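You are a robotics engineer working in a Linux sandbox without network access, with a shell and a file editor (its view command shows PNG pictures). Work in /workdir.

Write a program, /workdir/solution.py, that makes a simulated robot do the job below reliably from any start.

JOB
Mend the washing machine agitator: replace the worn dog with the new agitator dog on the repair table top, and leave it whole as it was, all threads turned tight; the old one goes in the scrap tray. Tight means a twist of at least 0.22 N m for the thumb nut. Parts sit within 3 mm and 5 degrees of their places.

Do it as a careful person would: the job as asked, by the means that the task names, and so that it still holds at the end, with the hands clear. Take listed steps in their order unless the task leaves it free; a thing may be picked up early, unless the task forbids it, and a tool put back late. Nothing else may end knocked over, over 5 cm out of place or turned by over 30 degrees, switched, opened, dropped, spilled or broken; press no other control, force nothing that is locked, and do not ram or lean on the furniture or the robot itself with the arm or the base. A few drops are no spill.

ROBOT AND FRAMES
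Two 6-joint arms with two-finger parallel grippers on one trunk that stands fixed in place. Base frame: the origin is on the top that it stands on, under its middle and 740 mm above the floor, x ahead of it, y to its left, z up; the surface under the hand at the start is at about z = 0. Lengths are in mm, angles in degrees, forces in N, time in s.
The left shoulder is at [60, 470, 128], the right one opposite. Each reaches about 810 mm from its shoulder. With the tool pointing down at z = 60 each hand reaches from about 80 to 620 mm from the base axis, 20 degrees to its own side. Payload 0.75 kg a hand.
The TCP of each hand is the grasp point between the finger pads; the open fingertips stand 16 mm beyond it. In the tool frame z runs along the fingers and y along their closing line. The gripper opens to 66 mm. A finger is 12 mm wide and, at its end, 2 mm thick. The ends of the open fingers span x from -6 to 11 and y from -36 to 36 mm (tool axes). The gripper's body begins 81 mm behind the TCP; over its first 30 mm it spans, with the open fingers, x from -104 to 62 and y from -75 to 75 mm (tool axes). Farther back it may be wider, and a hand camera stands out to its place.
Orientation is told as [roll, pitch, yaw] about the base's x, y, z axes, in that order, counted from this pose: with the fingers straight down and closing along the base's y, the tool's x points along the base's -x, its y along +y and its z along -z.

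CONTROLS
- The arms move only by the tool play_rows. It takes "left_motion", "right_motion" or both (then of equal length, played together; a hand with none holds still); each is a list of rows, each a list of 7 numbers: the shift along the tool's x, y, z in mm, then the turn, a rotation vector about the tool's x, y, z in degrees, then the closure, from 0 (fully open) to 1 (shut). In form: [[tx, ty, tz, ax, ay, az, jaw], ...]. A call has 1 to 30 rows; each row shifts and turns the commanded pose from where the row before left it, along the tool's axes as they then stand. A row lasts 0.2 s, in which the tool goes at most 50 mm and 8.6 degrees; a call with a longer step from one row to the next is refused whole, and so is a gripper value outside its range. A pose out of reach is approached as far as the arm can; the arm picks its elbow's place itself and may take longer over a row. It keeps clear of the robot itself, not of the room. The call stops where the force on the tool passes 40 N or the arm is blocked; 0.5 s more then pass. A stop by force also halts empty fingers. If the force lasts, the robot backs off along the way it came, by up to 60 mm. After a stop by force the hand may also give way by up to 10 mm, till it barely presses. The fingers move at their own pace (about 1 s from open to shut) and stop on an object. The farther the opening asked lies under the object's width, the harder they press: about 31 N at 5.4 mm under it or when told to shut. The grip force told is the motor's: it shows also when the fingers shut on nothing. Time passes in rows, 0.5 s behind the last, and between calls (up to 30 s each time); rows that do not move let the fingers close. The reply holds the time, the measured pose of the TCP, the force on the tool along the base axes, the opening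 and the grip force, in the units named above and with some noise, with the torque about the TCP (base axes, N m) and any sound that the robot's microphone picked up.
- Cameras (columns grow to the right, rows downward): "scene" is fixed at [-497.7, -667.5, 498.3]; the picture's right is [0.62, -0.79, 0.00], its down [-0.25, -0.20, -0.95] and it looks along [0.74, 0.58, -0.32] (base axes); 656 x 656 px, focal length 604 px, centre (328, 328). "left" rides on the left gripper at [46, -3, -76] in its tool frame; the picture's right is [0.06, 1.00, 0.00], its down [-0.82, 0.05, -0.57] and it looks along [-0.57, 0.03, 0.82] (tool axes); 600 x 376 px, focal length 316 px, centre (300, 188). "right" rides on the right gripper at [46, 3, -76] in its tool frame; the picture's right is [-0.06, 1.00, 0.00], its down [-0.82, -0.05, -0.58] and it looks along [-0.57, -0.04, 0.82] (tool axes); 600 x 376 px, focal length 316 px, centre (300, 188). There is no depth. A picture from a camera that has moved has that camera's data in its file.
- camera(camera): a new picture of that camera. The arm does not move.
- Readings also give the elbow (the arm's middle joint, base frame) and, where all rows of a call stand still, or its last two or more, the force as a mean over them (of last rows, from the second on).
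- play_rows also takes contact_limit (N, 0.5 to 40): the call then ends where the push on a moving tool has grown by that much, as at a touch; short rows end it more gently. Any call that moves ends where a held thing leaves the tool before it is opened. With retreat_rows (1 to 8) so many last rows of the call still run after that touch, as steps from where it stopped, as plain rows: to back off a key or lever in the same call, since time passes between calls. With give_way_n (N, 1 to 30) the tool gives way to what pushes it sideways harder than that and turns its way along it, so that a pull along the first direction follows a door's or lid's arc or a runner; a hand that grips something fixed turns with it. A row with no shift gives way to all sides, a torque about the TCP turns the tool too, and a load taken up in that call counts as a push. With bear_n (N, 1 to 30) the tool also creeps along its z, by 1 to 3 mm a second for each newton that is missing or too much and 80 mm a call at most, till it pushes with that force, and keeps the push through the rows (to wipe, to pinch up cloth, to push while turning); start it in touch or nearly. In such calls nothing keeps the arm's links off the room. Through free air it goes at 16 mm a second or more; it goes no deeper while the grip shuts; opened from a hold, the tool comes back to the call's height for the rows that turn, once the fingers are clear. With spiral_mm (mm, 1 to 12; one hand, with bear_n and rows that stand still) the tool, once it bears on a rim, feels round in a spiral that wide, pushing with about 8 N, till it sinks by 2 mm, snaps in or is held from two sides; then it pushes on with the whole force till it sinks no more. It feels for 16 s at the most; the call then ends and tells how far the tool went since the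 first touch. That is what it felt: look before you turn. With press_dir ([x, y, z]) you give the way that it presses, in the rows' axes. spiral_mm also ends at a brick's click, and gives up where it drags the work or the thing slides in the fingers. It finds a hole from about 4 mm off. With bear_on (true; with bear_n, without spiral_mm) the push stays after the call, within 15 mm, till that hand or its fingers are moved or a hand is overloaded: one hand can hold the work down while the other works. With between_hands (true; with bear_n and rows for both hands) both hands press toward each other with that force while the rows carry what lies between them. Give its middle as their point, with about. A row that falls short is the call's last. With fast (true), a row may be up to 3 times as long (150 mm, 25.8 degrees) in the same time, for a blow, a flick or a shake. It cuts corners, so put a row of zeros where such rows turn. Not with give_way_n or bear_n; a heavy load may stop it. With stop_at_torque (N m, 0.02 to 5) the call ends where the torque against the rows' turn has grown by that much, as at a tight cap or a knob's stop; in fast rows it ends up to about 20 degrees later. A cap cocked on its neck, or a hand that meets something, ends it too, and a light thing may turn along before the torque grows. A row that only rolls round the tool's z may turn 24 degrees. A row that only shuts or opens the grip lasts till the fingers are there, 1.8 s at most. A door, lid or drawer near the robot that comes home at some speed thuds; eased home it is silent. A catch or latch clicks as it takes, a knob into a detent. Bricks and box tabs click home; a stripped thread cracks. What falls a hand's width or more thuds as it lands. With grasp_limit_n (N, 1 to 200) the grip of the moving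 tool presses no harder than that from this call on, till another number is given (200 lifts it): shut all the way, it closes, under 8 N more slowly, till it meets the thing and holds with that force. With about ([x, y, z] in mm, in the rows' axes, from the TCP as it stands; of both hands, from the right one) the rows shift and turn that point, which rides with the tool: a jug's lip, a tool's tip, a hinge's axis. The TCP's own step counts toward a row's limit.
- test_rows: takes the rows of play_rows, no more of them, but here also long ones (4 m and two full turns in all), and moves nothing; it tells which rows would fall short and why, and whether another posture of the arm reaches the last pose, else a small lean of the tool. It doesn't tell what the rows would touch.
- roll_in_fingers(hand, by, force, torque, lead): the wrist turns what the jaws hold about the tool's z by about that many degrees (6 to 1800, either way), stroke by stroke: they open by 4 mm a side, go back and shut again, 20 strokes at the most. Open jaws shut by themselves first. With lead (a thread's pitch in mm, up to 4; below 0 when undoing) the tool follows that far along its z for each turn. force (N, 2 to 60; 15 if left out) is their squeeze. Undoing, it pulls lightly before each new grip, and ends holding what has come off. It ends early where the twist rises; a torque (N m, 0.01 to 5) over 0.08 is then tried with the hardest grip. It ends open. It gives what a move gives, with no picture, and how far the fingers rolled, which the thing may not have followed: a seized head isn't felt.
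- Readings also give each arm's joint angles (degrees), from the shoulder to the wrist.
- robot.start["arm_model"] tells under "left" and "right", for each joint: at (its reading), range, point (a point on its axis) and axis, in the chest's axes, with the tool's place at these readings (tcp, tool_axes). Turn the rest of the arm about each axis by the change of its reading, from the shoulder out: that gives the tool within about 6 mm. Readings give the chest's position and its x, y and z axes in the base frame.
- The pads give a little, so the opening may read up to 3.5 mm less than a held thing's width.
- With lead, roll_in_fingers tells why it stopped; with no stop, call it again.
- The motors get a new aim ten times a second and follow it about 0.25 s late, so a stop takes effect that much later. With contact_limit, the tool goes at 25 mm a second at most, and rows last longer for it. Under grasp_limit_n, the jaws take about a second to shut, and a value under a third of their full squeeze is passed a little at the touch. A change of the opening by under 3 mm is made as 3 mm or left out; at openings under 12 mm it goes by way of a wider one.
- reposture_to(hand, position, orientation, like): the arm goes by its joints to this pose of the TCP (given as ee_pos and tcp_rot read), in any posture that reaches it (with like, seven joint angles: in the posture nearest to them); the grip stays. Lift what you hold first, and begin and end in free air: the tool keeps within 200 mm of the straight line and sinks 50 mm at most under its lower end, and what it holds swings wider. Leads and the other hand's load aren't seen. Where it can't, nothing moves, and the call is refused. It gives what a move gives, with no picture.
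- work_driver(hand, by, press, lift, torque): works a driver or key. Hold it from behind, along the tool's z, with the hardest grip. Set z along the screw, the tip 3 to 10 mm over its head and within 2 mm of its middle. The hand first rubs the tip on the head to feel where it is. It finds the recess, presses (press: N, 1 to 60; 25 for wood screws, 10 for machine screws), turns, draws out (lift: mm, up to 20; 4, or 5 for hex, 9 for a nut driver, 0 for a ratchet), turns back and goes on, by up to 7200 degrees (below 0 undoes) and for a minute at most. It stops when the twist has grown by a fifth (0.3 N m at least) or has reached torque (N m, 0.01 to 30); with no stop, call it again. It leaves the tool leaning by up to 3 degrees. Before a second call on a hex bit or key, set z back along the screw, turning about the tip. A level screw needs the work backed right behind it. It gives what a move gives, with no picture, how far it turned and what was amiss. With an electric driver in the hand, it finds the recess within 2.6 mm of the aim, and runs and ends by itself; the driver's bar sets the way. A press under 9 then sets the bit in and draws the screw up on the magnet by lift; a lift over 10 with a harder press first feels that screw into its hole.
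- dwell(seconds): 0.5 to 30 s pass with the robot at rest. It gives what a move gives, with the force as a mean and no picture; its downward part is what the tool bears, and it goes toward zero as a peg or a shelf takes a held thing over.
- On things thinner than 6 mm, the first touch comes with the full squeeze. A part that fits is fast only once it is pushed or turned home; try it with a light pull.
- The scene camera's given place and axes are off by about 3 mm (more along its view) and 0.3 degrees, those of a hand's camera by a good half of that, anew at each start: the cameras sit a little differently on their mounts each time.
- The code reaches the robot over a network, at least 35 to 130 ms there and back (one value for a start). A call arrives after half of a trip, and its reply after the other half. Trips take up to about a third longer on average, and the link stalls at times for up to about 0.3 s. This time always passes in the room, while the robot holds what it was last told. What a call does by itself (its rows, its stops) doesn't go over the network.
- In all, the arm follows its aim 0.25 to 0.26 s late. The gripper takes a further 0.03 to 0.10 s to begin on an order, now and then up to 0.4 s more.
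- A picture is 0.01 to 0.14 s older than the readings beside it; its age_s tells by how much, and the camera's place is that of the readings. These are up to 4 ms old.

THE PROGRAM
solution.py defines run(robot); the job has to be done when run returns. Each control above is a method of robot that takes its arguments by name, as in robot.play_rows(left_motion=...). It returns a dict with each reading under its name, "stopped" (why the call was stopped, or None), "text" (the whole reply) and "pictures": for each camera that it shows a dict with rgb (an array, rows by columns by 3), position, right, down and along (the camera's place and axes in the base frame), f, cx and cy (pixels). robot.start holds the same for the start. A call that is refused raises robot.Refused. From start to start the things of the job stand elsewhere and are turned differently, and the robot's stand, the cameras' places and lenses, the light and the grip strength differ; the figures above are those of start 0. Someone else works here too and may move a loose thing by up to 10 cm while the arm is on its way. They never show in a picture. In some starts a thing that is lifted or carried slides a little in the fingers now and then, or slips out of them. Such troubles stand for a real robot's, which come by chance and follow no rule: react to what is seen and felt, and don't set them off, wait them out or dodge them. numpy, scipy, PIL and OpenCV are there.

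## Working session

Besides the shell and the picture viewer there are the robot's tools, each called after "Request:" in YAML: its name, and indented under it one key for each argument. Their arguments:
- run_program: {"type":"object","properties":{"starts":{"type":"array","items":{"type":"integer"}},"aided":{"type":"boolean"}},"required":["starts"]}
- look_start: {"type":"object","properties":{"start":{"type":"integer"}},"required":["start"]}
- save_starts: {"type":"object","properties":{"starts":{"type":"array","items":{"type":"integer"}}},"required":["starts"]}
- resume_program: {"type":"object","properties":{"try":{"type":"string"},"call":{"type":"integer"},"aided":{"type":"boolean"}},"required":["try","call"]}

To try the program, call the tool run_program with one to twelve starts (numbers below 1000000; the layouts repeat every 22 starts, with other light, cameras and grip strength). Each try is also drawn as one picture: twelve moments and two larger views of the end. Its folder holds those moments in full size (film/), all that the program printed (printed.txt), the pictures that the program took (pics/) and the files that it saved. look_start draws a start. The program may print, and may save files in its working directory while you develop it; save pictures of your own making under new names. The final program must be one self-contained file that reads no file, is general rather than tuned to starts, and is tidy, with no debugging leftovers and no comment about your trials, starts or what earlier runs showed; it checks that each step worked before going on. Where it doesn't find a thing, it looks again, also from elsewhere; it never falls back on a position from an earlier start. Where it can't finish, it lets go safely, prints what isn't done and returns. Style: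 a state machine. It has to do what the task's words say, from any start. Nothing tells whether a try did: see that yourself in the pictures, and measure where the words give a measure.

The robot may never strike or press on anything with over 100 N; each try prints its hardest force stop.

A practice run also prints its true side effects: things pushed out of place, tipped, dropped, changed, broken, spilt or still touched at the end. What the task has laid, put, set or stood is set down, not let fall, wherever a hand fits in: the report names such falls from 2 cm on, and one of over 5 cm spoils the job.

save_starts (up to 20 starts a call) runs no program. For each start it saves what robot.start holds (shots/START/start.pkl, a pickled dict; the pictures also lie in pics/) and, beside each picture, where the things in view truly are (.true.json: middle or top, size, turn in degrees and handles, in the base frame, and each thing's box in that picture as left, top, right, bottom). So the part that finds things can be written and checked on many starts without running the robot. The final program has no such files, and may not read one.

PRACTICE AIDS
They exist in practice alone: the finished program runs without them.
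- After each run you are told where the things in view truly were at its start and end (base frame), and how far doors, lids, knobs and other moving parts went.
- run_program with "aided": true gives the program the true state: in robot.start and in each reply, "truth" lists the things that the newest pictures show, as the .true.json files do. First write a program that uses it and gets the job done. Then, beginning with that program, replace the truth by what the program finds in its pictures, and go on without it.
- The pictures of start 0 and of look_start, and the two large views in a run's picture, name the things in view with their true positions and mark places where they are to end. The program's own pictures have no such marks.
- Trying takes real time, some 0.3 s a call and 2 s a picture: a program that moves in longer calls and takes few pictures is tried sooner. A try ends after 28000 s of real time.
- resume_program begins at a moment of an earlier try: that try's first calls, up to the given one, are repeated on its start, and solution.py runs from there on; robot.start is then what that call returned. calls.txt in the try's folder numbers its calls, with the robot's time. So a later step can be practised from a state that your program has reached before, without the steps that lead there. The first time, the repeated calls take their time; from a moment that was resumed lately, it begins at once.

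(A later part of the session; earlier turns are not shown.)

```bash
cd /workdir; cat src/h_scout.py src/i_fitter.py
```

```text
# ---------------------------------------------------------------- moving about and looking

class Scout:
    """Finds the things and keeps track of them. Only one arm at a time is away from its rest."""

    def __init__(self, robot):
        self.arms = [Arm(robot, side) for side in ('left', 'right')]
        self.room = Room()
        self.agitator = self.room.agitator
        self.calibration = Calibration(self.arms)

    def fly(self, arm, goal):
        for leg in self.room.route(arm, goal):
            arm.follow(leg)

    def rest(self, arm):
        goal = upright(260, 470 * arm.sign, 360) @ DOWN
        if norm(offset(arm.pose, goal)[:3]) > 50:
            self.fly(arm, goal)

    def travel(self, arm, goal):
        for other in self.arms:
            if other is not arm:
                self.rest(other)
        self.fly(arm, goal)

    def sweep(self, arm):
        """Looks all round from high up, and learns the table's colour."""
        views = []
        for yaw in arm.sign * np.arange(105, -196, -60):
            self.travel(arm, upright(245, 250 * arm.sign, 350, yaw) @ shift(-80) @ DOWN)
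            views.append(arm.look())
        near = TABLE[(abs(TABLE[:, 0] - 220) < 230) & (abs(TABLE[:, 1]) < 550)]
        hues = np.vstack([view.sample(view.hues(), view.pixels(near)[None])[0][view.shows(near, ())] for view in views])
        hues = hues[hues[:, 2] > np.median(hues[:, 2]) - 0.7]
        arm.wood = np.median(hues[hues[:, 0] > np.percentile(hues[:, 0], 40)], 0).astype(np.float32)
        return views

    def guess(self, thing, shape, views):
        poses, scores = self.room.seek(thing, shape, views)
        thing.pose = poses[scores.argmax()]

    def learn(self, views):
        """Calibrates on the views that show most of the agitator first; those that fail get a second turn."""
        shape, stand = self.agitator.shape, self.calibration.stands[-1]
        views = sorted(views, key=lambda view: -len(view.edges(shape, stand)[0]))
        for _ in range(min(len(views), 2)):
            views = [view for view in views if not self.calibration.add(view, shape)]
        self.agitator.pose = self.calibration.stands[-1]
        return len(views)

    def circle_agitator(self, arm, count, lowest):
        """Calibrates the arm on count views of the agitator from postures as unlike as may be."""
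        views = []
        while count:
            if len(views) == 10:
                raise Failure(f'the {arm.side} camera cannot make out the agitator')
            middle, tried = self.agitator.pose[:3, 3] + [0, 0, 130], [view.joints for view in views]
            self.travel(arm, self.room.vantage(arm, self.agitator, middle, (250, 320, 410, 530, 680), tried, lowest)[1])
            views.append(arm.look())
            count -= not self.learn(views[-1:])
        return views

    def look_at(self, thing, point, distance, views):
        """A view of the point, by the hand that is best placed, unlike the earlier views."""
        lowest = 320 if thing in (self.agitator, self.room.leaflet) else 140
        options = []
        for arm in self.arms:
            tried = [view.joints for view in views if view.arm is arm]
            options.append((*self.room.vantage(arm, thing, point, distance * np.array([1, 1.3, 1.7, 2.2]), tried,
                                               lowest), arm))
        effort, pose, arm = min(options, key=lambda option: option[0])
        if effort == np.inf:
            return None
        self.travel(arm, pose)
        return arm.look()

    def sight(self, view, thing, guess, reach, turned=True, flanks=()):
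        """Takes the thing's pose from the view; tells whether the view showed it within reach of the guess, or plainly
        lying there on one of the flanks. The knurled nut has fewer clean edges than the rest."""
        def plain(fit):
            return (fit.edges > (0.52 if thing is self.room.nut else 0.7)
                    and view.shows(carry(fit.pose, thing.shape.skin[:, :3]), blockers).mean() > 0.6)

        blockers, twirl = self.room.blockers(view, thing), max(thing.twirl, 15 * lies(guess))
        if turned:
            fits = [view.find(thing.shape, guess @ turn(2, side), reach, twirl, blockers) for side in thing.sides]
        else:
            fits = [view.find(thing.shape, guess, within, min(twirl, 4), blockers) for within in (reach, 4)]
        best = max(fits, key=lambda fit: fit.merit + 0.08 * (fit is fits[0]))
        if best.edges < 0.75:
            fits = [view.find(thing.shape, upright(*guess[:2, 3], 0, yaw) @ flank, reach, 23, blockers)
                    for flank in flanks for yaw in range(0, 360, 45)]
            best = max([best, *filter(plain, fits)], key=lambda fit: fit.merit + 0.02 * (fit is best))
        if best.good:
            thing.pose = settled(best.pose)
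        return best.good

    def inspect(self, arm, thing, turned=True):
        """Measures the thing afresh from where the arm stands; unless it may be turned, its yaw is nearly known."""
        view = arm.look()
        if not self.sight(view, thing, thing.pose, 14, turned):
            raise Lost(thing, 'is not where it was')
        return view

    def locate(self, thing, earlier=()):
        """Finds the thing by its colours, and makes sure by a close look. As long as it does not show, the hands
        look at what they have not seen of the table, nearest first to where it was."""
        origin = upright(250, 0) if thing.pose is None else thing.pose
        middle, views, refuted = thing.shape.skin[:, :3].mean(0), [], []
        if lies(origin):
            origin = upright(*carry(origin, middle[None])[0, :2])
        unseen = self.room.table[np.argsort(apart(shift(*self.room.table.T), origin))]
        unseen = unseen[self.room.distance(unseen, thing) > 15]

        def likeliest():
            poses, scores = self.room.seek(thing, thing.shape, [*earlier, *views])
            scores *= sum(apart(poses, pose) < 30 for pose in refuted) < 2
            return poses[scores.argmax()] if scores.max() > 0.2 else None

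        guess, flanks = (likeliest(), ()) if earlier else (origin, thing.flanks)
        while len(views) < 14 and len(unseen):
            if guess is None:
                view = self.look_at(thing, unseen[0], 350, views)
                unseen = unseen[norm(unseen - unseen[0], axis=1) > 60]
            else:
                view = self.look_at(thing, carry(guess, middle[None])[0], 150 + 1.5 * thing.radius, views)
                refuted.append(guess)
            if view:
                views.append(view)
                unseen = unseen[~view.shows(unseen, self.room.blockers(view, thing))]
                if guess is not None and self.sight(view, thing, guess, 12 + thing.radius / 2, True, flanks):
                    return views
            guess = likeliest()
        raise Failure(f'the {thing.name} cannot be found')

    def gauge(self, view, part):
        """How far the part lies above its place on the agitator, or None if it is not there."""
        place, blockers = self.agitator.pose @ part.seat, [(self.agitator.without(part), self.agitator.pose)]
        pose = view.search(part.shape, place, part.play, 0.5, blockers, span(part.twirl / 15, 3))
        fit = view.refine(part.shape, pose, pose, (1, 1, 0.3, 1, 1, 0.1 + part.twirl / 15), blockers)
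        return pose[2, 3] - place[2, 3] if fit.good and fit.edges > part.likeness else None

    def behold(self, arm):
        """Measures how the load lies in the fingers, where it may have slid down; tells whether that was seen."""
        view, part = arm.look(), arm.load
        before, steps = view.tool @ arm.hold, lattice(span(3, 1), span(1, 1), [0], [0], [0], [0])
        poses = (shift(z=np.arange(-18, 5))[:, None] @ view.tool @ twist(steps) @ arm.hold).reshape(-1, 4, 4)
        pose = poses[np.argmax(view.scores(part.shape, poses, before, 1) - norm(offset(poses, before), axis=1) / 300)]
        expected = shift(z=min(pose[2, 3] - before[2, 3] + 2, 0)) @ before
        fit = view.refine(part.shape, pose, expected, (3, 1, 2, 0.5, 1.5, 0.1 + part.twirl / 45), axes=view.tool)
        if fit.good:
            arm.hold = inv(view.tool) @ fit.pose
        return fit.good

    def mounted(self, part):
        """Looks from several sides whether the part is on the agitator, and notes what was seen."""
        agitator, place, views = self.agitator, self.agitator.pose @ part.seat, []
        others = [other for other in agitator.parts if other is not part]
        agitator.parts, part.pose = others + [part], None
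        for _ in range(3):
            view = self.look_at(agitator, place[:3, 3], 220, views)
            if view and self.sight(view, agitator, agitator.pose, 20) and self.gauge(view, part) is not None:
                return True
            views += [view] if view else []
        agitator.parts, part.pose = others, upright(*place[:2, 3], yaw=yaw_of(place))
        return False
# ---------------------------------------------------------------- handling the parts

PITCH = 1.25  # of the stud's thread
NUT_DOWN, NUT_LOOSE = 176., 183.  # the height of the nut when it is tight, and when it lies on the thread's end
FIRM_TWIST = 0.46  # N m, as read: the 0.22 asked for, the wrist's friction and a margin
PROBES = 1.3 * np.array([(0, 0), (1, 0), (-1, 0), (0, 1), (0, -1), (1, 1), (-1, -1), (1, -1), (-1, 1), (2, 0), (-2, 0)])


class Fitter(Scout):
    """Takes parts up, carries them, and sets them down or in."""

    def holder(self, part):
        return self.agitator if part in self.agitator.parts else part

    def approach(self, part, plan):
        """Takes hold of the part as the plan says. The plan is made anew till a look from above bears it out."""
        for _ in range(4):
            move, place = plan(), self.room.place_of(part)
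            move.arm.grip(part.opening)
            self.travel(move.arm, self.room.hover(place, move.hold))
            self.inspect(move.arm, self.holder(part))
            if abs(offset(self.room.place_of(part), place)).max() < 8:
                break
        arm, grasp = move.arm, self.room.place_of(part) @ inv(move.hold)
        arm.go(shift(z=28) @ grasp)
        arm.settle(shift(z=28) @ grasp, 1.5, 3)
        if arm.lower(grasp, 7) > 5:
            raise Lost(self.holder(part), 'stops the open fingers')
        self.inspect(arm, self.holder(part), turned=False)
        self.clasp(arm, part, move.hold)
        return arm

    def clasp(self, arm, part, hold):
        place = self.room.place_of(part)
        if abs(offset(place @ inv(hold), arm.pose)).max() > 12:
            raise Lost(self.holder(part), 'has moved')
        arm.settle(place @ inv(hold), 0.7)
        arm.grip(0)
        if abs(arm.gap - part.width) > 5:
            raise Lost(part, 'was missed by the fingers')
        arm.load, arm.hold = part, shift(*(inv(arm.pose) @ place - hold)[:3, 3] * [1, 0, 1]) @ hold

    def lift(self, arm):
        """Draws the gripped part up, slowly at first; tells whether it came loose."""
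        part = arm.load
        goal = self.room.hover(arm.pose @ arm.hold, arm.hold)
        if not arm.pull(LIGHT_PULL if part is self.room.nut else 25):
            return False
        if part in self.agitator.parts:
            self.agitator.parts.remove(part)
        part.pose = None
        arm.go(shift(z=8) @ arm.pose, 3, touching=True)
        arm.go(goal, 12)
        self.behold(arm)
        return True

    def take(self, part, plan):
        arm = self.approach(part, plan)
        if not self.lift(arm):
            raise Lost(part, 'is stuck')
        return arm

    def release(self, arm):
        """Opens the fingers without a jerk and takes them straight up."""
        part, goal = arm.load, self.room.hover(arm.pose @ arm.hold, arm.hold)
        arm.relax()
        arm.grip(part.opening)
        arm.go(goal, 12)

    def set_down(self, arm, place):
        """A place that turns out to be blocked is not chosen again."""
        part = arm.load
        try:
            self.travel(arm, self.room.hover(place, arm.hold))
            self.behold(arm)
            goal = place @ inv(arm.hold)
            arm.go(shift(z=18) @ goal)
            if arm.lower(shift(z=-15) @ goal, 3) > 27:
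                raise Blocked(f'the {part.name} meets something above the table')
        except Blocked:
            self.room.clutter = np.vstack([self.room.clutter, place[:3, 3]])
            raise
        part.pose = settled(arm.pose @ arm.hold)
        self.release(arm)
        self.inspect(arm, part)

    def put_aside(self, arm):
        """Sets the load down on a free spot near its berth, or else near the hand."""
        part = arm.load
        parking = self.room.parking(part, arm.pose if part.berth is None else part.berth)
        self.set_down(arm, self.room.plan([arm], part, *parking).goal)

    def stand_up(self, part):
        """A part that has fallen over is taken with the hand leaning one way, and set down leaning the other."""
        for _ in range(5):
            if not lies(part.pose):
                return
            plan = functools.partial(self.room.plan, self.arms, part, *self.room.righting(self.arms, part))
            self.set_down(self.take(part, plan), plan().goal)
            self.locate(part)
        raise Failure(f'the {part.name} does not stand up')

    def fetch(self, part, goals, within):
        """Gets the part into a hand that can bring it to one of the goals, passing it by the table if need be."""
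        def plan():
            return self.room.plan(self.arms, part, *goals(), within)

        for _ in range(4):
            if not any(arm.load for arm in self.arms):
                self.take(part, plan)
            move = plan()
            if apart(move.goal, within.pose) < 40:
                return move.arm
            self.set_down(move.arm, move.goal)
        raise Failure(f'the {part.name} cannot be brought to the {within.name}')

    def insert(self, arm, part, high):
        """Lowers the part onto the agitator till it rests at most high above its seat; where it meets a rim, it is
        tried again a little to the side. Only a dog is small enough to leave the agitator in view."""
        def aim(x=0., y=0.):
            if not self.behold(arm):
                raise Lost(part, 'lies askew in the fingers')
            return self.agitator.pose @ part.seat @ inv(arm.hold) @ shift(x, y)

        gate = shift(z=part.gate - part.seat[2, 3])
        self.travel(arm, self.room.hover(self.agitator.pose @ part.seat, arm.hold))
        arm.go(gate @ aim(), 12)
        for probe in PROBES:
            if isinstance(part, Dog):
                self.inspect(arm, self.agitator)
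            goal = aim(*probe)
            arm.settle(gate @ goal, 0.5, 6)
            height = arm.lower(shift(z=-8) @ goal, 2.5 if part.radius < 40 else 3.5) - 8
            if height < -4:
                raise Lost(self.agitator, f'is not under the {part.name}')
            if height < high:
                self.agitator.parts.append(part)
                return height
            arm.rise((gate @ goal - arm.pose)[2, 3], 6)
        raise Lost(self.agitator, f'does not take the {part.name}')

    def press_cup(self, arm):
        """Pushes the gripped cup down, ever harder, till it snaps home."""
        start = arm.pose
        for depth in range(3, 31, 3):
            arm.follow(arm.solve(shift(z=-depth) @ start)[None], touching=True)
            if 'snap' in arm.heard or arm.lift > 27:
                return

    def slide(self, part, goal):
        """Slides the whole agitator along the table by the part. The hand trails, so it aims beyond the goal."""
        for _ in range(5):
            if apart(self.agitator.pose, goal) < 5:
                return
            for arm in self.arms:
                arm.heard.clear()
            arm = self.approach(part, lambda: self.room.hauling(self.arms, part, goal))
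            end = shift(*offset(goal, self.agitator.pose)[:2]) @ arm.pose
            start, aim = arm.pose, shift(z=-1.5) @ end
            try:
                for _ in range(4):
                    arm.go(aim, 8, touching=True)
                    if apart(arm.pose, end) < 1:
                        break
                    aim = shift(*offset(end, arm.pose)[:2] * 0.8) @ aim
            finally:
                self.agitator.pose = shift(*offset(arm.pose, start)[:2]) @ self.agitator.pose
            if 'pop' in arm.heard:
                arm.relax()
                self.press_cup(arm)
            self.release(arm)
            self.inspect(arm, self.agitator)
        raise Failure('the agitator does not slide into place')

    def nut_hold(self, arm, roll):
        """The move by which the arm holds the nut on the stud with its wrist at that roll."""
        nut = self.room.nut
        holds = nut.holds(np.arange(0, 360, 5))
        rolls = arm.solve(self.agitator.pose @ nut.seat @ inv(holds))[:, 5]
        return cheapest(abs(rolls - roll)[None], arm, holds, [None])

    def regrip_nut(self, arm, roll):
        """Lets the nut go, rolls the wrist, and takes the nut again where it is seen; tells its height."""
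        nut = self.room.nut
        arm.relax()
        arm.grip(nut.opening)
        arm.spin(roll - arm.joints[5])
        height = self.gauge(self.inspect(arm, self.agitator), nut)
        if height is None:
            raise Lost(nut, 'is not seen on the stud')
        nut.seat = shift(z=height) @ nut.seat
        self.clasp(arm, nut, nut.holds([yaw_of(arm.pose) - yaw_of(self.agitator.pose)])[0])
        return nut.seat[2, 3]

    def turn_nut(self, arm, angle, press, **options):
        """Turns the gripped nut, bearing on it by press; tells whether a stop ended that."""
        nut, roll = self.room.nut, arm.joints[5]
        arm.go(shift(z=-press) @ arm.pose, touching=True)
        stopped = arm.spin(angle, angle * PITCH / 360, **options)
        nut.seat = shift(z=max(nut.seat[2, 3] - (arm.joints[5] - roll) * PITCH / 360, NUT_DOWN))
        return stopped

    def tighten_nut(self, arm):
        """Turns the nut on by small steps, bearing on it so that the base stays; tells whether the twist got firm."""
        self.turn_nut(arm, 20, 4, step=2.5)
        for _ in range(5):
            if arm.torque < FIRM_TWIST:
                arm.spin(7, step=2.5)
        return arm.torque > FIRM_TWIST - 0.07

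    def free(self, arm):
        """Leaves the hand open and clear of everything; a loose part in it is set down."""
        part = arm.load
        if part and arm.gap < part.width - 6:
            arm.load = None
            if part not in self.agitator.parts:
                part.pose = upright(*arm.pose[:2, 3], yaw=yaw_of(arm.pose @ arm.hold))
        elif part in self.agitator.parts:
            self.release(arm)
        if not arm.load and arm.gap < 60:
            arm.grip(arm.gap + 12)
        if self.room.headroom(arm):
            arm.rise(self.room.headroom(arm), 10)
        if arm.load:
            self.put_aside(arm)
        arm.grip(WIDEST)
```

```bash
cd /workdir; cat src/a_geometry.py src/b_kinematics.py src/e_arm.py src/f_calibration.py
```

```text
"""Replace the worn dog of a washing machine agitator.

The arms calibrate themselves on the agitator, slide it to where a hand can work straight down on it, take it
apart, change the dog, put it together and slide it back. Lengths are in mm and angles in degrees.
"""
import collections
import contextlib
import copy
import enum
import functools
import itertools
import re

import cv2
import numpy as np
from scipy.optimize import least_squares
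from scipy.spatial import cKDTree
from scipy.spatial.transform import Rotation

inv, norm = np.linalg.inv, np.linalg.norm


class Failure(Exception):
    """The job cannot go on."""


class Blocked(Failure):
    """An arm cannot get where it is to go."""


class Lost(Failure):
    """A thing is not where it should be."""

    def __init__(self, thing, trouble):
        super().__init__(f'the {thing.name} {trouble}')
        self.thing = thing


# ---------------------------------------------------------------- poses (4 x 4 matrices, or stacks of them)

def shift(x=0., y=0., z=0.):
    place = np.stack(np.broadcast_arrays(x, y, z), -1)
    pose = np.zeros(place.shape[:-1] + (4, 4)) + np.eye(4)
    pose[..., :3, 3] = place
    return pose


def turn(axis, angle):
    angle, i, j = np.radians(angle), (axis + 1) % 3, (axis + 2) % 3
    pose = np.zeros(np.shape(angle) + (4, 4)) + np.eye(4)
    pose[..., i, i] = pose[..., j, j] = np.cos(angle)
    pose[..., j, i], pose[..., i, j] = np.sin(angle), -np.sin(angle)
    return pose


def twist(step):
    """The pose made of a shift and a rotation vector."""
    step = np.array(step, float)
    pose = shift(step[..., 0], step[..., 1], step[..., 2])
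    pose[..., :3, :3] = Rotation.from_rotvec(step[..., 3:], degrees=True).as_matrix()
    return pose


def untwist(pose):
    return np.concatenate([pose[..., :3, 3], Rotation.from_matrix(pose[..., :3, :3]).as_rotvec(degrees=True)], -1)


def nudge(pose, step):
    """The pose shifted along the base axes and turned about its own origin."""
    moved = twist(step) @ pose
    moved[..., :3, 3] = pose[:3, 3] + np.asarray(step)[..., :3]
    return moved


def offset(pose, origin):
    """The step that nudges origin onto pose."""
    return np.concatenate([(pose - origin)[..., :3, 3], untwist(pose @ inv(origin))[..., 3:]], -1)


def carry(pose, points):
    return np.asarray(points) @ np.swapaxes(pose[..., :3, :3], -1, -2) + pose[..., None, :3, 3]


def upright(x, y, z=0., yaw=0.):
    return shift(x, y, z) @ turn(2, yaw)


def yaw_of(pose):
    return np.degrees(np.arctan2(-pose[..., 0, 1], pose[..., 1, 1]))


def tilt_of(pose):
    return np.degrees(np.arccos(np.clip(pose[..., 2, 2], -1, 1)))


def lies(pose):
    """Whether a thing in that pose has fallen over."""
    return pose[..., 2, 2] < 0.7


def settled(pose):
    """The pose of a thing at rest: unless it has fallen over, it stands straight."""
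    return pose if lies(pose) else upright(*pose[:3, 3], yaw_of(pose))


def apart(pose, other):
    return norm(pose[..., :2, 3] - other[..., :2, 3], axis=-1)


def lattice(*axes):
    """All combinations of the values on the axes, one to a row."""
    return np.stack(np.meshgrid(*axes, indexing='ij'), -1).reshape(-1, len(axes)).astype(float)


def span(reach, step):
    return np.arange(-int(reach / step), int(reach / step) + 1) * step


def spread(rows, count):
    """At most count of the rows, evenly picked."""
    return rows[np.linspace(0, len(rows) - 1, min(len(rows), count)).astype(int)]


def shifts(across, step, up=0., rise=1.):
    """A grid of steps without a turn."""
    return lattice(span(across, step), span(across, step), span(up, rise), [0], [0], [0])
# ---------------------------------------------------------------- arm kinematics, counted from the shoulder

UPPER_ARM, FOREARM, HAND = np.array([59.5, 0, 300]), 300., 199.7
DOWN = np.diag([-1., 1, -1, 1])


def links(joints):
    """The poses of elbow, wrist and tool."""
    q = np.moveaxis(np.asarray(joints), -1, 0)
    elbow = turn(2, q[0]) @ turn(1, q[1]) @ shift(*UPPER_ARM) @ turn(1, q[2])
    wrist = elbow @ shift(z=FOREARM) @ turn(2, q[3]) @ turn(1, q[4])
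    return elbow, wrist, wrist @ turn(2, q[5]) @ shift(z=HAND)


def posture(tool):
    """The joint angles, elbow up, for a pose of the tool; not a number where it is out of reach."""
    wrist = tool[..., :3, 3] - HAND * tool[..., :3, 2]
    upper, reach = norm(UPPER_ARM), norm(wrist, axis=-1)
    slope = np.arctan2(np.hypot(wrist[..., 0], wrist[..., 1]), wrist[..., 2])
    with np.errstate(invalid='ignore'):
        at_shoulder = np.arccos((upper ** 2 + reach ** 2 - FOREARM ** 2) / (2 * upper * reach))
        at_wrist = np.arccos((FOREARM ** 2 + reach ** 2 - upper ** 2) / (2 * FOREARM * reach))
    q1 = np.arctan2(wrist[..., 1], wrist[..., 0])
    q2 = slope - at_shoulder - np.arctan2(UPPER_ARM[0], UPPER_ARM[2])
    rest = turn(1, -np.degrees(slope + at_wrist)) @ turn(2, -np.degrees(q1)) @ tool
    q4 = np.arctan2(rest[..., 1, 2], rest[..., 0, 2])
    q5 = np.arccos(np.clip(rest[..., 2, 2], -1, 1))
    q6 = np.arctan2(rest[..., 2, 1], -rest[..., 2, 0])
    return np.degrees(np.stack([q1, q2, slope + at_wrist - q2, q4, q5, q6], -1))


def weight(joints):
    """The torque (N m) of the arm's own weight on each joint."""
    elbow, wrist, tool = links(joints)
    at_elbow, at_wrist = elbow[..., :3, 3], wrist[..., :3, 3]
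    hand = 0.7 * ((tool @ [-8, 0, -105, 1])[..., :3] - at_wrist) + 5.64 * wrist[..., :3, 2]
    forearm = hand + 1.32 * (at_wrist - at_elbow)
    loads = [(elbow, 1, forearm + 2.14 * at_elbow), (elbow, 1, forearm), (elbow, 2, hand), (wrist, 1, hand),
             (tool, 2, hand)]
    torques = [9.81e-3 * np.cross(lever, link[..., :3, axis])[..., 2] for link, axis, lever in loads]
    return np.stack([np.zeros_like(torques[0]), *torques], -1)


# ---------------------------------------------------------------- one arm

SAG = np.array([0, -0.145, -0.12, -0.85, -0.1, 0])  # degrees for each N m that the motors give way
FLEX = np.array([0, 0, 0, -0.3, -0.28, -3.0])  # degrees for each N m that the links bend beyond the readings
FRICTION, FRICTION_BY_LOAD = np.array([0.3, 0.02, 0.4, 0.12, 0.07, 0.29]), np.array([0, 0.088, 0, 0, 0, 0])
LOWEST, HIGHEST = np.array([-60, -60, 22, -100, 15, -172]), np.array([75, 68, 165, 100, 123, 172])
FINGER = np.array([(6.5, 0, 17), (-5, 0, 17), (6.5, 2.5, 17), (-17, 0, -55), (25, 25, -56), (-17, 60, -55),
                   (22, 60, -58)])
FINGER_BALLS = np.array([(0, 0, 10, 6), (0, 3, -8, 12), (0, 7, -30, 20), (0, 12, -55, 27)])
HAND_BALLS = np.array([(0, -55, -85, 27), (0, 0, -85, 27), (0, 55, -85, 27), (52, 0, -84, 26), (-80, 0, -115, 32),
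                       (-45, 0, -120, 28), (0, 0, -140, 40), (0, 0, -200, 50)])
WIDEST = 66.
LIGHT_PULL = 10.  # N, as read: more than the joints' friction, too little to lift the agitator


def camera_pose(picture):
    pose = shift(*picture['position'])
    axes = np.transpose([picture[axis] for axis in ('right', 'down', 'along')])
    pose[:3, :3] = Rotation.from_matrix(axes).as_matrix()
    return pose


class Arm:
    """Moves the true tool, as far as the calibration knows it, in spite of soft joints and friction."""

    def __init__(self, robot, side):
        self.robot, self.side, self.sign = robot, side, 1 if side == 'left' else -1
        self.shoulder = shift(60, 470 * self.sign, 128)
        self.errors = np.zeros(12)  # of the six joints' zeros, and of the camera's seat
        self.load = self.hold = None  # the thing in the fingers, and its pose in the tool's frame
        self.closure = 0.
        self.wood = None  # the hues of the table top in this hand's camera
        self.heard = []  # the sounds that this arm's moves have made
        self.note(robot.start)
        self.resume()
        self.mount = inv(self.shoulder @ links(self.joints)[2]) @ camera_pose(robot.start['pictures'][side])

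    def note(self, reply):
        roll, pitch, yaw = reply[self.side + '_tcp_rot']
        reading = upright(*reply[self.side + '_ee_pos'], yaw) @ turn(1, pitch) @ turn(0, roll) @ DOWN
        self.joints = posture(inv(self.shoulder) @ reading)
        self.gap, self.lift = reply[self.side + '_finger_gap'], reply[self.side + '_force'][2]
        self.torque = reply[self.side + '_torque'][2]
        self.heard += re.findall(r'heard: (\w+)', reply['text'])

    def resume(self):
        """Takes the command up again from where the arm stands."""
        self.command = links(self.joints + SAG * weight(self.joints))[2]
        self.trim, self.bias = np.zeros(6), np.zeros(6)

    def tool(self, joints):
        return self.shoulder @ links(joints + self.errors[:6] + FLEX * weight(joints))[2]

    @property
    def pose(self):
        return self.tool(self.joints)

    @property
    def eye(self):
        return twist(self.errors[6:]) @ self.mount

    def solve(self, pose):
        joints = posture(inv(self.shoulder) @ pose) - self.errors[:6]
        return joints - FLEX * weight(joints)

    def leeway(self, joints):
        """How far the joints are from their nearest limit; below 0 where the arm cannot go."""
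        inward = joints * [-self.sign, 1, 1, 1, 1, 1]
        return np.nan_to_num(np.minimum(inward - LOWEST, HIGHEST - inward).min(-1), nan=-99)

    def send(self, commands, **options):
        """Plays the commanded poses; tells whether a stop that was asked for ended them."""
        poses, stop = [self.command], None
        for command in commands:
            step = untwist(inv(poses[-1]) @ command)
            count = int(max(norm(step[:3]) / 48, norm(step[3:]) / (8.2 if norm(step[3:5]) > 1e-5 else 23))) + 1
            poses += list(poses[-1] @ twist(np.linspace(0, 1, count + 1)[1:, None] * step))
        for first in range(0, len(poses) - 1, 30):
            leg = np.array(poses[first:first + 31])
            rows = [[*step.round(4).tolist(), self.closure] for step in untwist(inv(leg[:-1]) @ leg[1:])]
            reply = self.robot.play_rows(**{self.side + '_motion': rows}, **options)
            self.command = leg[-1]
            self.note(reply)
            stop = reply['stopped'] or ('out of reach' if 'out of reach' in reply['text'] else None)
            if stop:
                self.resume()
                break
        if self.load and self.gap < self.load.width - 6:
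            raise Lost(self.load, 'has left the fingers')
        if stop and not options:
            raise Blocked(f'the {self.side} arm was stopped: {stop}')
        return bool(stop)

    def follow(self, path, touching=False):
        """Runs through the postures, leading each joint by its friction. In free air it learns from the miss."""
        last, way, ways = self.joints, np.zeros(6), []
        for joints in path:
            moved = abs(joints - last) > 0.03
            way, last = np.where(moved, np.sign(joints - last), way), np.where(moved, joints, last)
            ways.append(way)
        torques, sweep = weight(path), abs(path[-1] - self.joints)
        self.trim = self.bias + (self.trim - self.bias) * np.exp(-sweep / 1.5)
        rest = path + SAG * torques + self.trim
        commands = rest + np.array(ways) * (FRICTION + FRICTION_BY_LOAD * abs(torques))
        if touching:
            self.send(links(commands)[2])
            return
        self.send(links(np.vstack([commands, commands[-1], commands[-1], rest[-1]]))[2])
        self.trim = self.trim - np.clip(self.joints - path[-1], -2, 2) * np.where(way != 0, 0.8, 0.5)
        self.bias = self.bias + (self.trim - self.bias) * 0.3 * (sweep > 1)

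    def line(self, start, goal, step=25.):
        move, spin = goal[:3, 3] - start[:3, 3], untwist(inv(start) @ goal) * [0, 0, 0, 1, 1, 1]
        count = int(max(norm(move) / step, norm(spin) / 6)) + 1
        share = np.arange(1, count + 1)[:, None] / count
        return self.solve(shift(*(move * share).T) @ start @ twist(spin * share))

    def arc(self, start, goal):
        """The postures of a move by the joints."""
        ends = self.solve(np.array([start, goal]))
        if np.isnan(ends).any():
            return ends
        fine = np.linspace(*ends, 30)
        tools = self.tool(fine)
        steps = untwist(inv(tools[:-1]) @ tools[1:])
        count = int(29 * max(norm(steps[:, :3], axis=1).max() / 35, norm(steps[:, 3:], axis=1).max() / 7)) + 1
        return np.linspace(*ends, count + 1)[1:]

    def go(self, goal, step=25., touching=False):
        path = self.line(self.pose, goal, step)
        if self.leeway(path).min() < min(-1., self.leeway(self.joints) - 0.5):
            raise Blocked(f'the {self.side} arm cannot reach far enough')
        self.follow(path, touching)

    def rise(self, height, step=25.):
        self.go(shift(z=height) @ self.pose, step)

    def settle(self, goal, within=0.8, tries=5):
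        """Creeps onto the goal, with as few joints as will do."""
        scale = np.array([within, within, 1, 0.6, 0.6, 0.7])
        for _ in range(tries):
            miss = offset(self.pose, goal) / scale
            if max(norm(miss[:2]), *abs(miss)) < 1:
                return
            rates = np.array([offset(tool, goal) / scale - miss for tool in self.tool(self.joints + np.eye(6) / 10)]).T
            for used in ([3, 4], [3, 4, 5], [1, 3, 4], [2, 3, 4], [0, 3, 4, 5], [1, 2, 3, 4], range(6)):
                change = np.zeros(6)
                change[used] = -np.linalg.lstsq(rates[:, used], miss, rcond=None)[0]
                if abs(miss + rates @ change).max() < 0.8:
                    break
            self.follow((self.joints + change / 10)[None])

    def lower(self, goal, step):
        """Goes straight down to the goal, step by step till something bears; tells how far above it that was."""
        drop = self.pose[2, 3] - goal[2, 3]
        for height in np.linspace(drop, 0, int(abs(drop) / step) + 2)[1:]:
            self.follow(self.solve(shift(z=height) @ goal)[None], touching=True)
            before, drop = drop, self.pose[2, 3] - goal[2, 3]
            lagging = drop - height > 2.8 and before - drop < 0.3 * step
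            if self.lift > (6 if lagging else 16):
                break
        return drop

    def pull(self, force):
        """Pulls up step by step, with that force at most; tells whether the hand came along with nothing heavy
        hanging on it, and else goes back."""
        start = self.pose
        for height in range(3, 22, 3):
            self.follow(self.solve(shift(z=height) @ start)[None], touching=True)
            if self.lift < -force:
                break
            if self.lift > -LIGHT_PULL and self.pose[2, 3] > start[2, 3] + 5:
                return True
        self.go(start, 2, touching=True)
        return False

    def relax(self):
        self.follow(self.joints[None], touching=True)

    def spin(self, angle, advance=0., step=20., **options):
        """Turns the tool about its own axis, clockwise from above, and moves it on like a screw."""
        share = np.linspace(0, 1, int(abs(angle) / step) + 2)[1:]
        return self.send(self.command @ shift(z=advance * share) @ turn(2, angle * share), **options)

    def grip(self, gap):
        self.closure = float(np.clip(1 - gap / WIDEST, 0, 1))
        if gap:
            self.load = None
        self.send(self.command[None])

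    def balls(self, joints, gap, load=None):
        """The middles and radii of balls that cover the forearm, the hand and its load."""
        elbow, _, tool = (self.shoulder @ link for link in links(joints + self.errors[:6]))
        fingers = [(FINGER_BALLS + [0, gap / 2, 0, 0]) * [1, side, 1, 1] for side in (1, -1)]
        hand = np.vstack([*fingers, HAND_BALLS])
        if load:
            hand = np.vstack([hand, np.c_[carry(self.hold, load.hull), np.zeros(len(load.hull))]])
        middles = np.concatenate([carry(tool, hand[:, :3]), carry(elbow, lattice([0], [0], [0, 80, 160, 240]))], -2)
        return middles, np.r_[hand[:, 3], np.full(4, 42)]

    def look(self):
        return View(self, self.robot.camera(camera=self.side)['pictures'][self.side])
# ---------------------------------------------------------------- calibration

Sighting = collections.namedtuple('Sighting', 'arm joints seen stand weight')
LIKELY_ERRORS = np.array([1, 1, 1, 3, 1.5, 2.5, 1.5, 1.5, 3, 0.2, 0.2, 0.2])


class Calibration:
    """Learns the errors of joints and cameras from pictures of the agitator, which stands upright on the table."""

    def __init__(self, arms):
        self.arms = arms
        self.stands, self.sightings = [], []

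    def add(self, view, shape):
        """Takes in a picture of the shape at its latest stand; tells whether it showed the shape well."""
        view.place()
        stand, slack = self.stands[-1], (80, 80, 40, 5, 5, 1)
        if len(view.edges(shape, stand)[0]) < 250:
            return False
        far = stand
        for across, up, tilts, blur in ((span(80, 10), span(25, 25), span(6, 6), 5),
                                        (span(14, 7), span(24, 12), span(6, 3), 3),
                                        (span(6, 3), span(10, 5), span(3, 1.5), 1.5)):
            steps = lattice(across, across, up, tilts, tilts, [0])
            steps[:, :3] += np.cross([0, 0, 150], np.radians(steps[:, 3:]))
            far = view.search(shape, far, steps, blur)
        near = view.search(shape, stand, shifts(6, 1.5, 6, 2), 1)
        fit = max((view.refine(shape, guess, stand, slack, windows=(5, 4, 3, 3, 2, 1.5, 1.5))
                   for guess in (far, near)), key=lambda fit: fit.edges)
        if fit.edges < 0.58 or not fit.good:
            return False
        blur = 0.3 + 0.4 * view.grain(shape, stand)
        doubt = inv(fit.information[:5, :5] + np.eye(5) / 900) * 4 + np.diag([blur, blur, blur, 0.15, 0.15]) ** 2
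        self.sightings.append(Sighting(view.arm, view.joints, inv(view.pose) @ fit.pose, len(self.stands) - 1,
                                       np.linalg.cholesky(inv(doubt)).T))
        self.solve()
        return True

    def misses(self, unknowns):
        stands, misses = unknowns[24:].reshape(-1, 2), []
        for arm, errors in zip(self.arms, unknowns[:24].reshape(2, 12)):
            arm.errors = errors
            misses.append(errors / LIKELY_ERRORS)
            own = [sighting[1:] for sighting in self.sightings if sighting.arm is arm]
            if own:
                joints, seen, stand, weights = map(np.array, zip(*own))
                poses = arm.tool(joints) @ arm.eye @ seen
                miss = np.c_[poses[:, :2, 3] - stands[stand], poses[:, 2, 3], np.degrees(poses[:, 1::-1, 2]) * [-1, 1]]
                misses.append((weights @ miss[..., None]).ravel())
        return np.concatenate(misses)

    def solve(self):
        unknowns = np.concatenate([arm.errors for arm in self.arms] + [stand[:2, 3] for stand in self.stands])
        for loss in ('soft_l1', 'cauchy'):
            unknowns = least_squares(self.misses, unknowns, loss=loss, f_scale=2.5, max_nfev=25).x
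        self.misses(unknowns)
        self.stands = [upright(*place) for place in unknowns[24:].reshape(-1, 2)]
```

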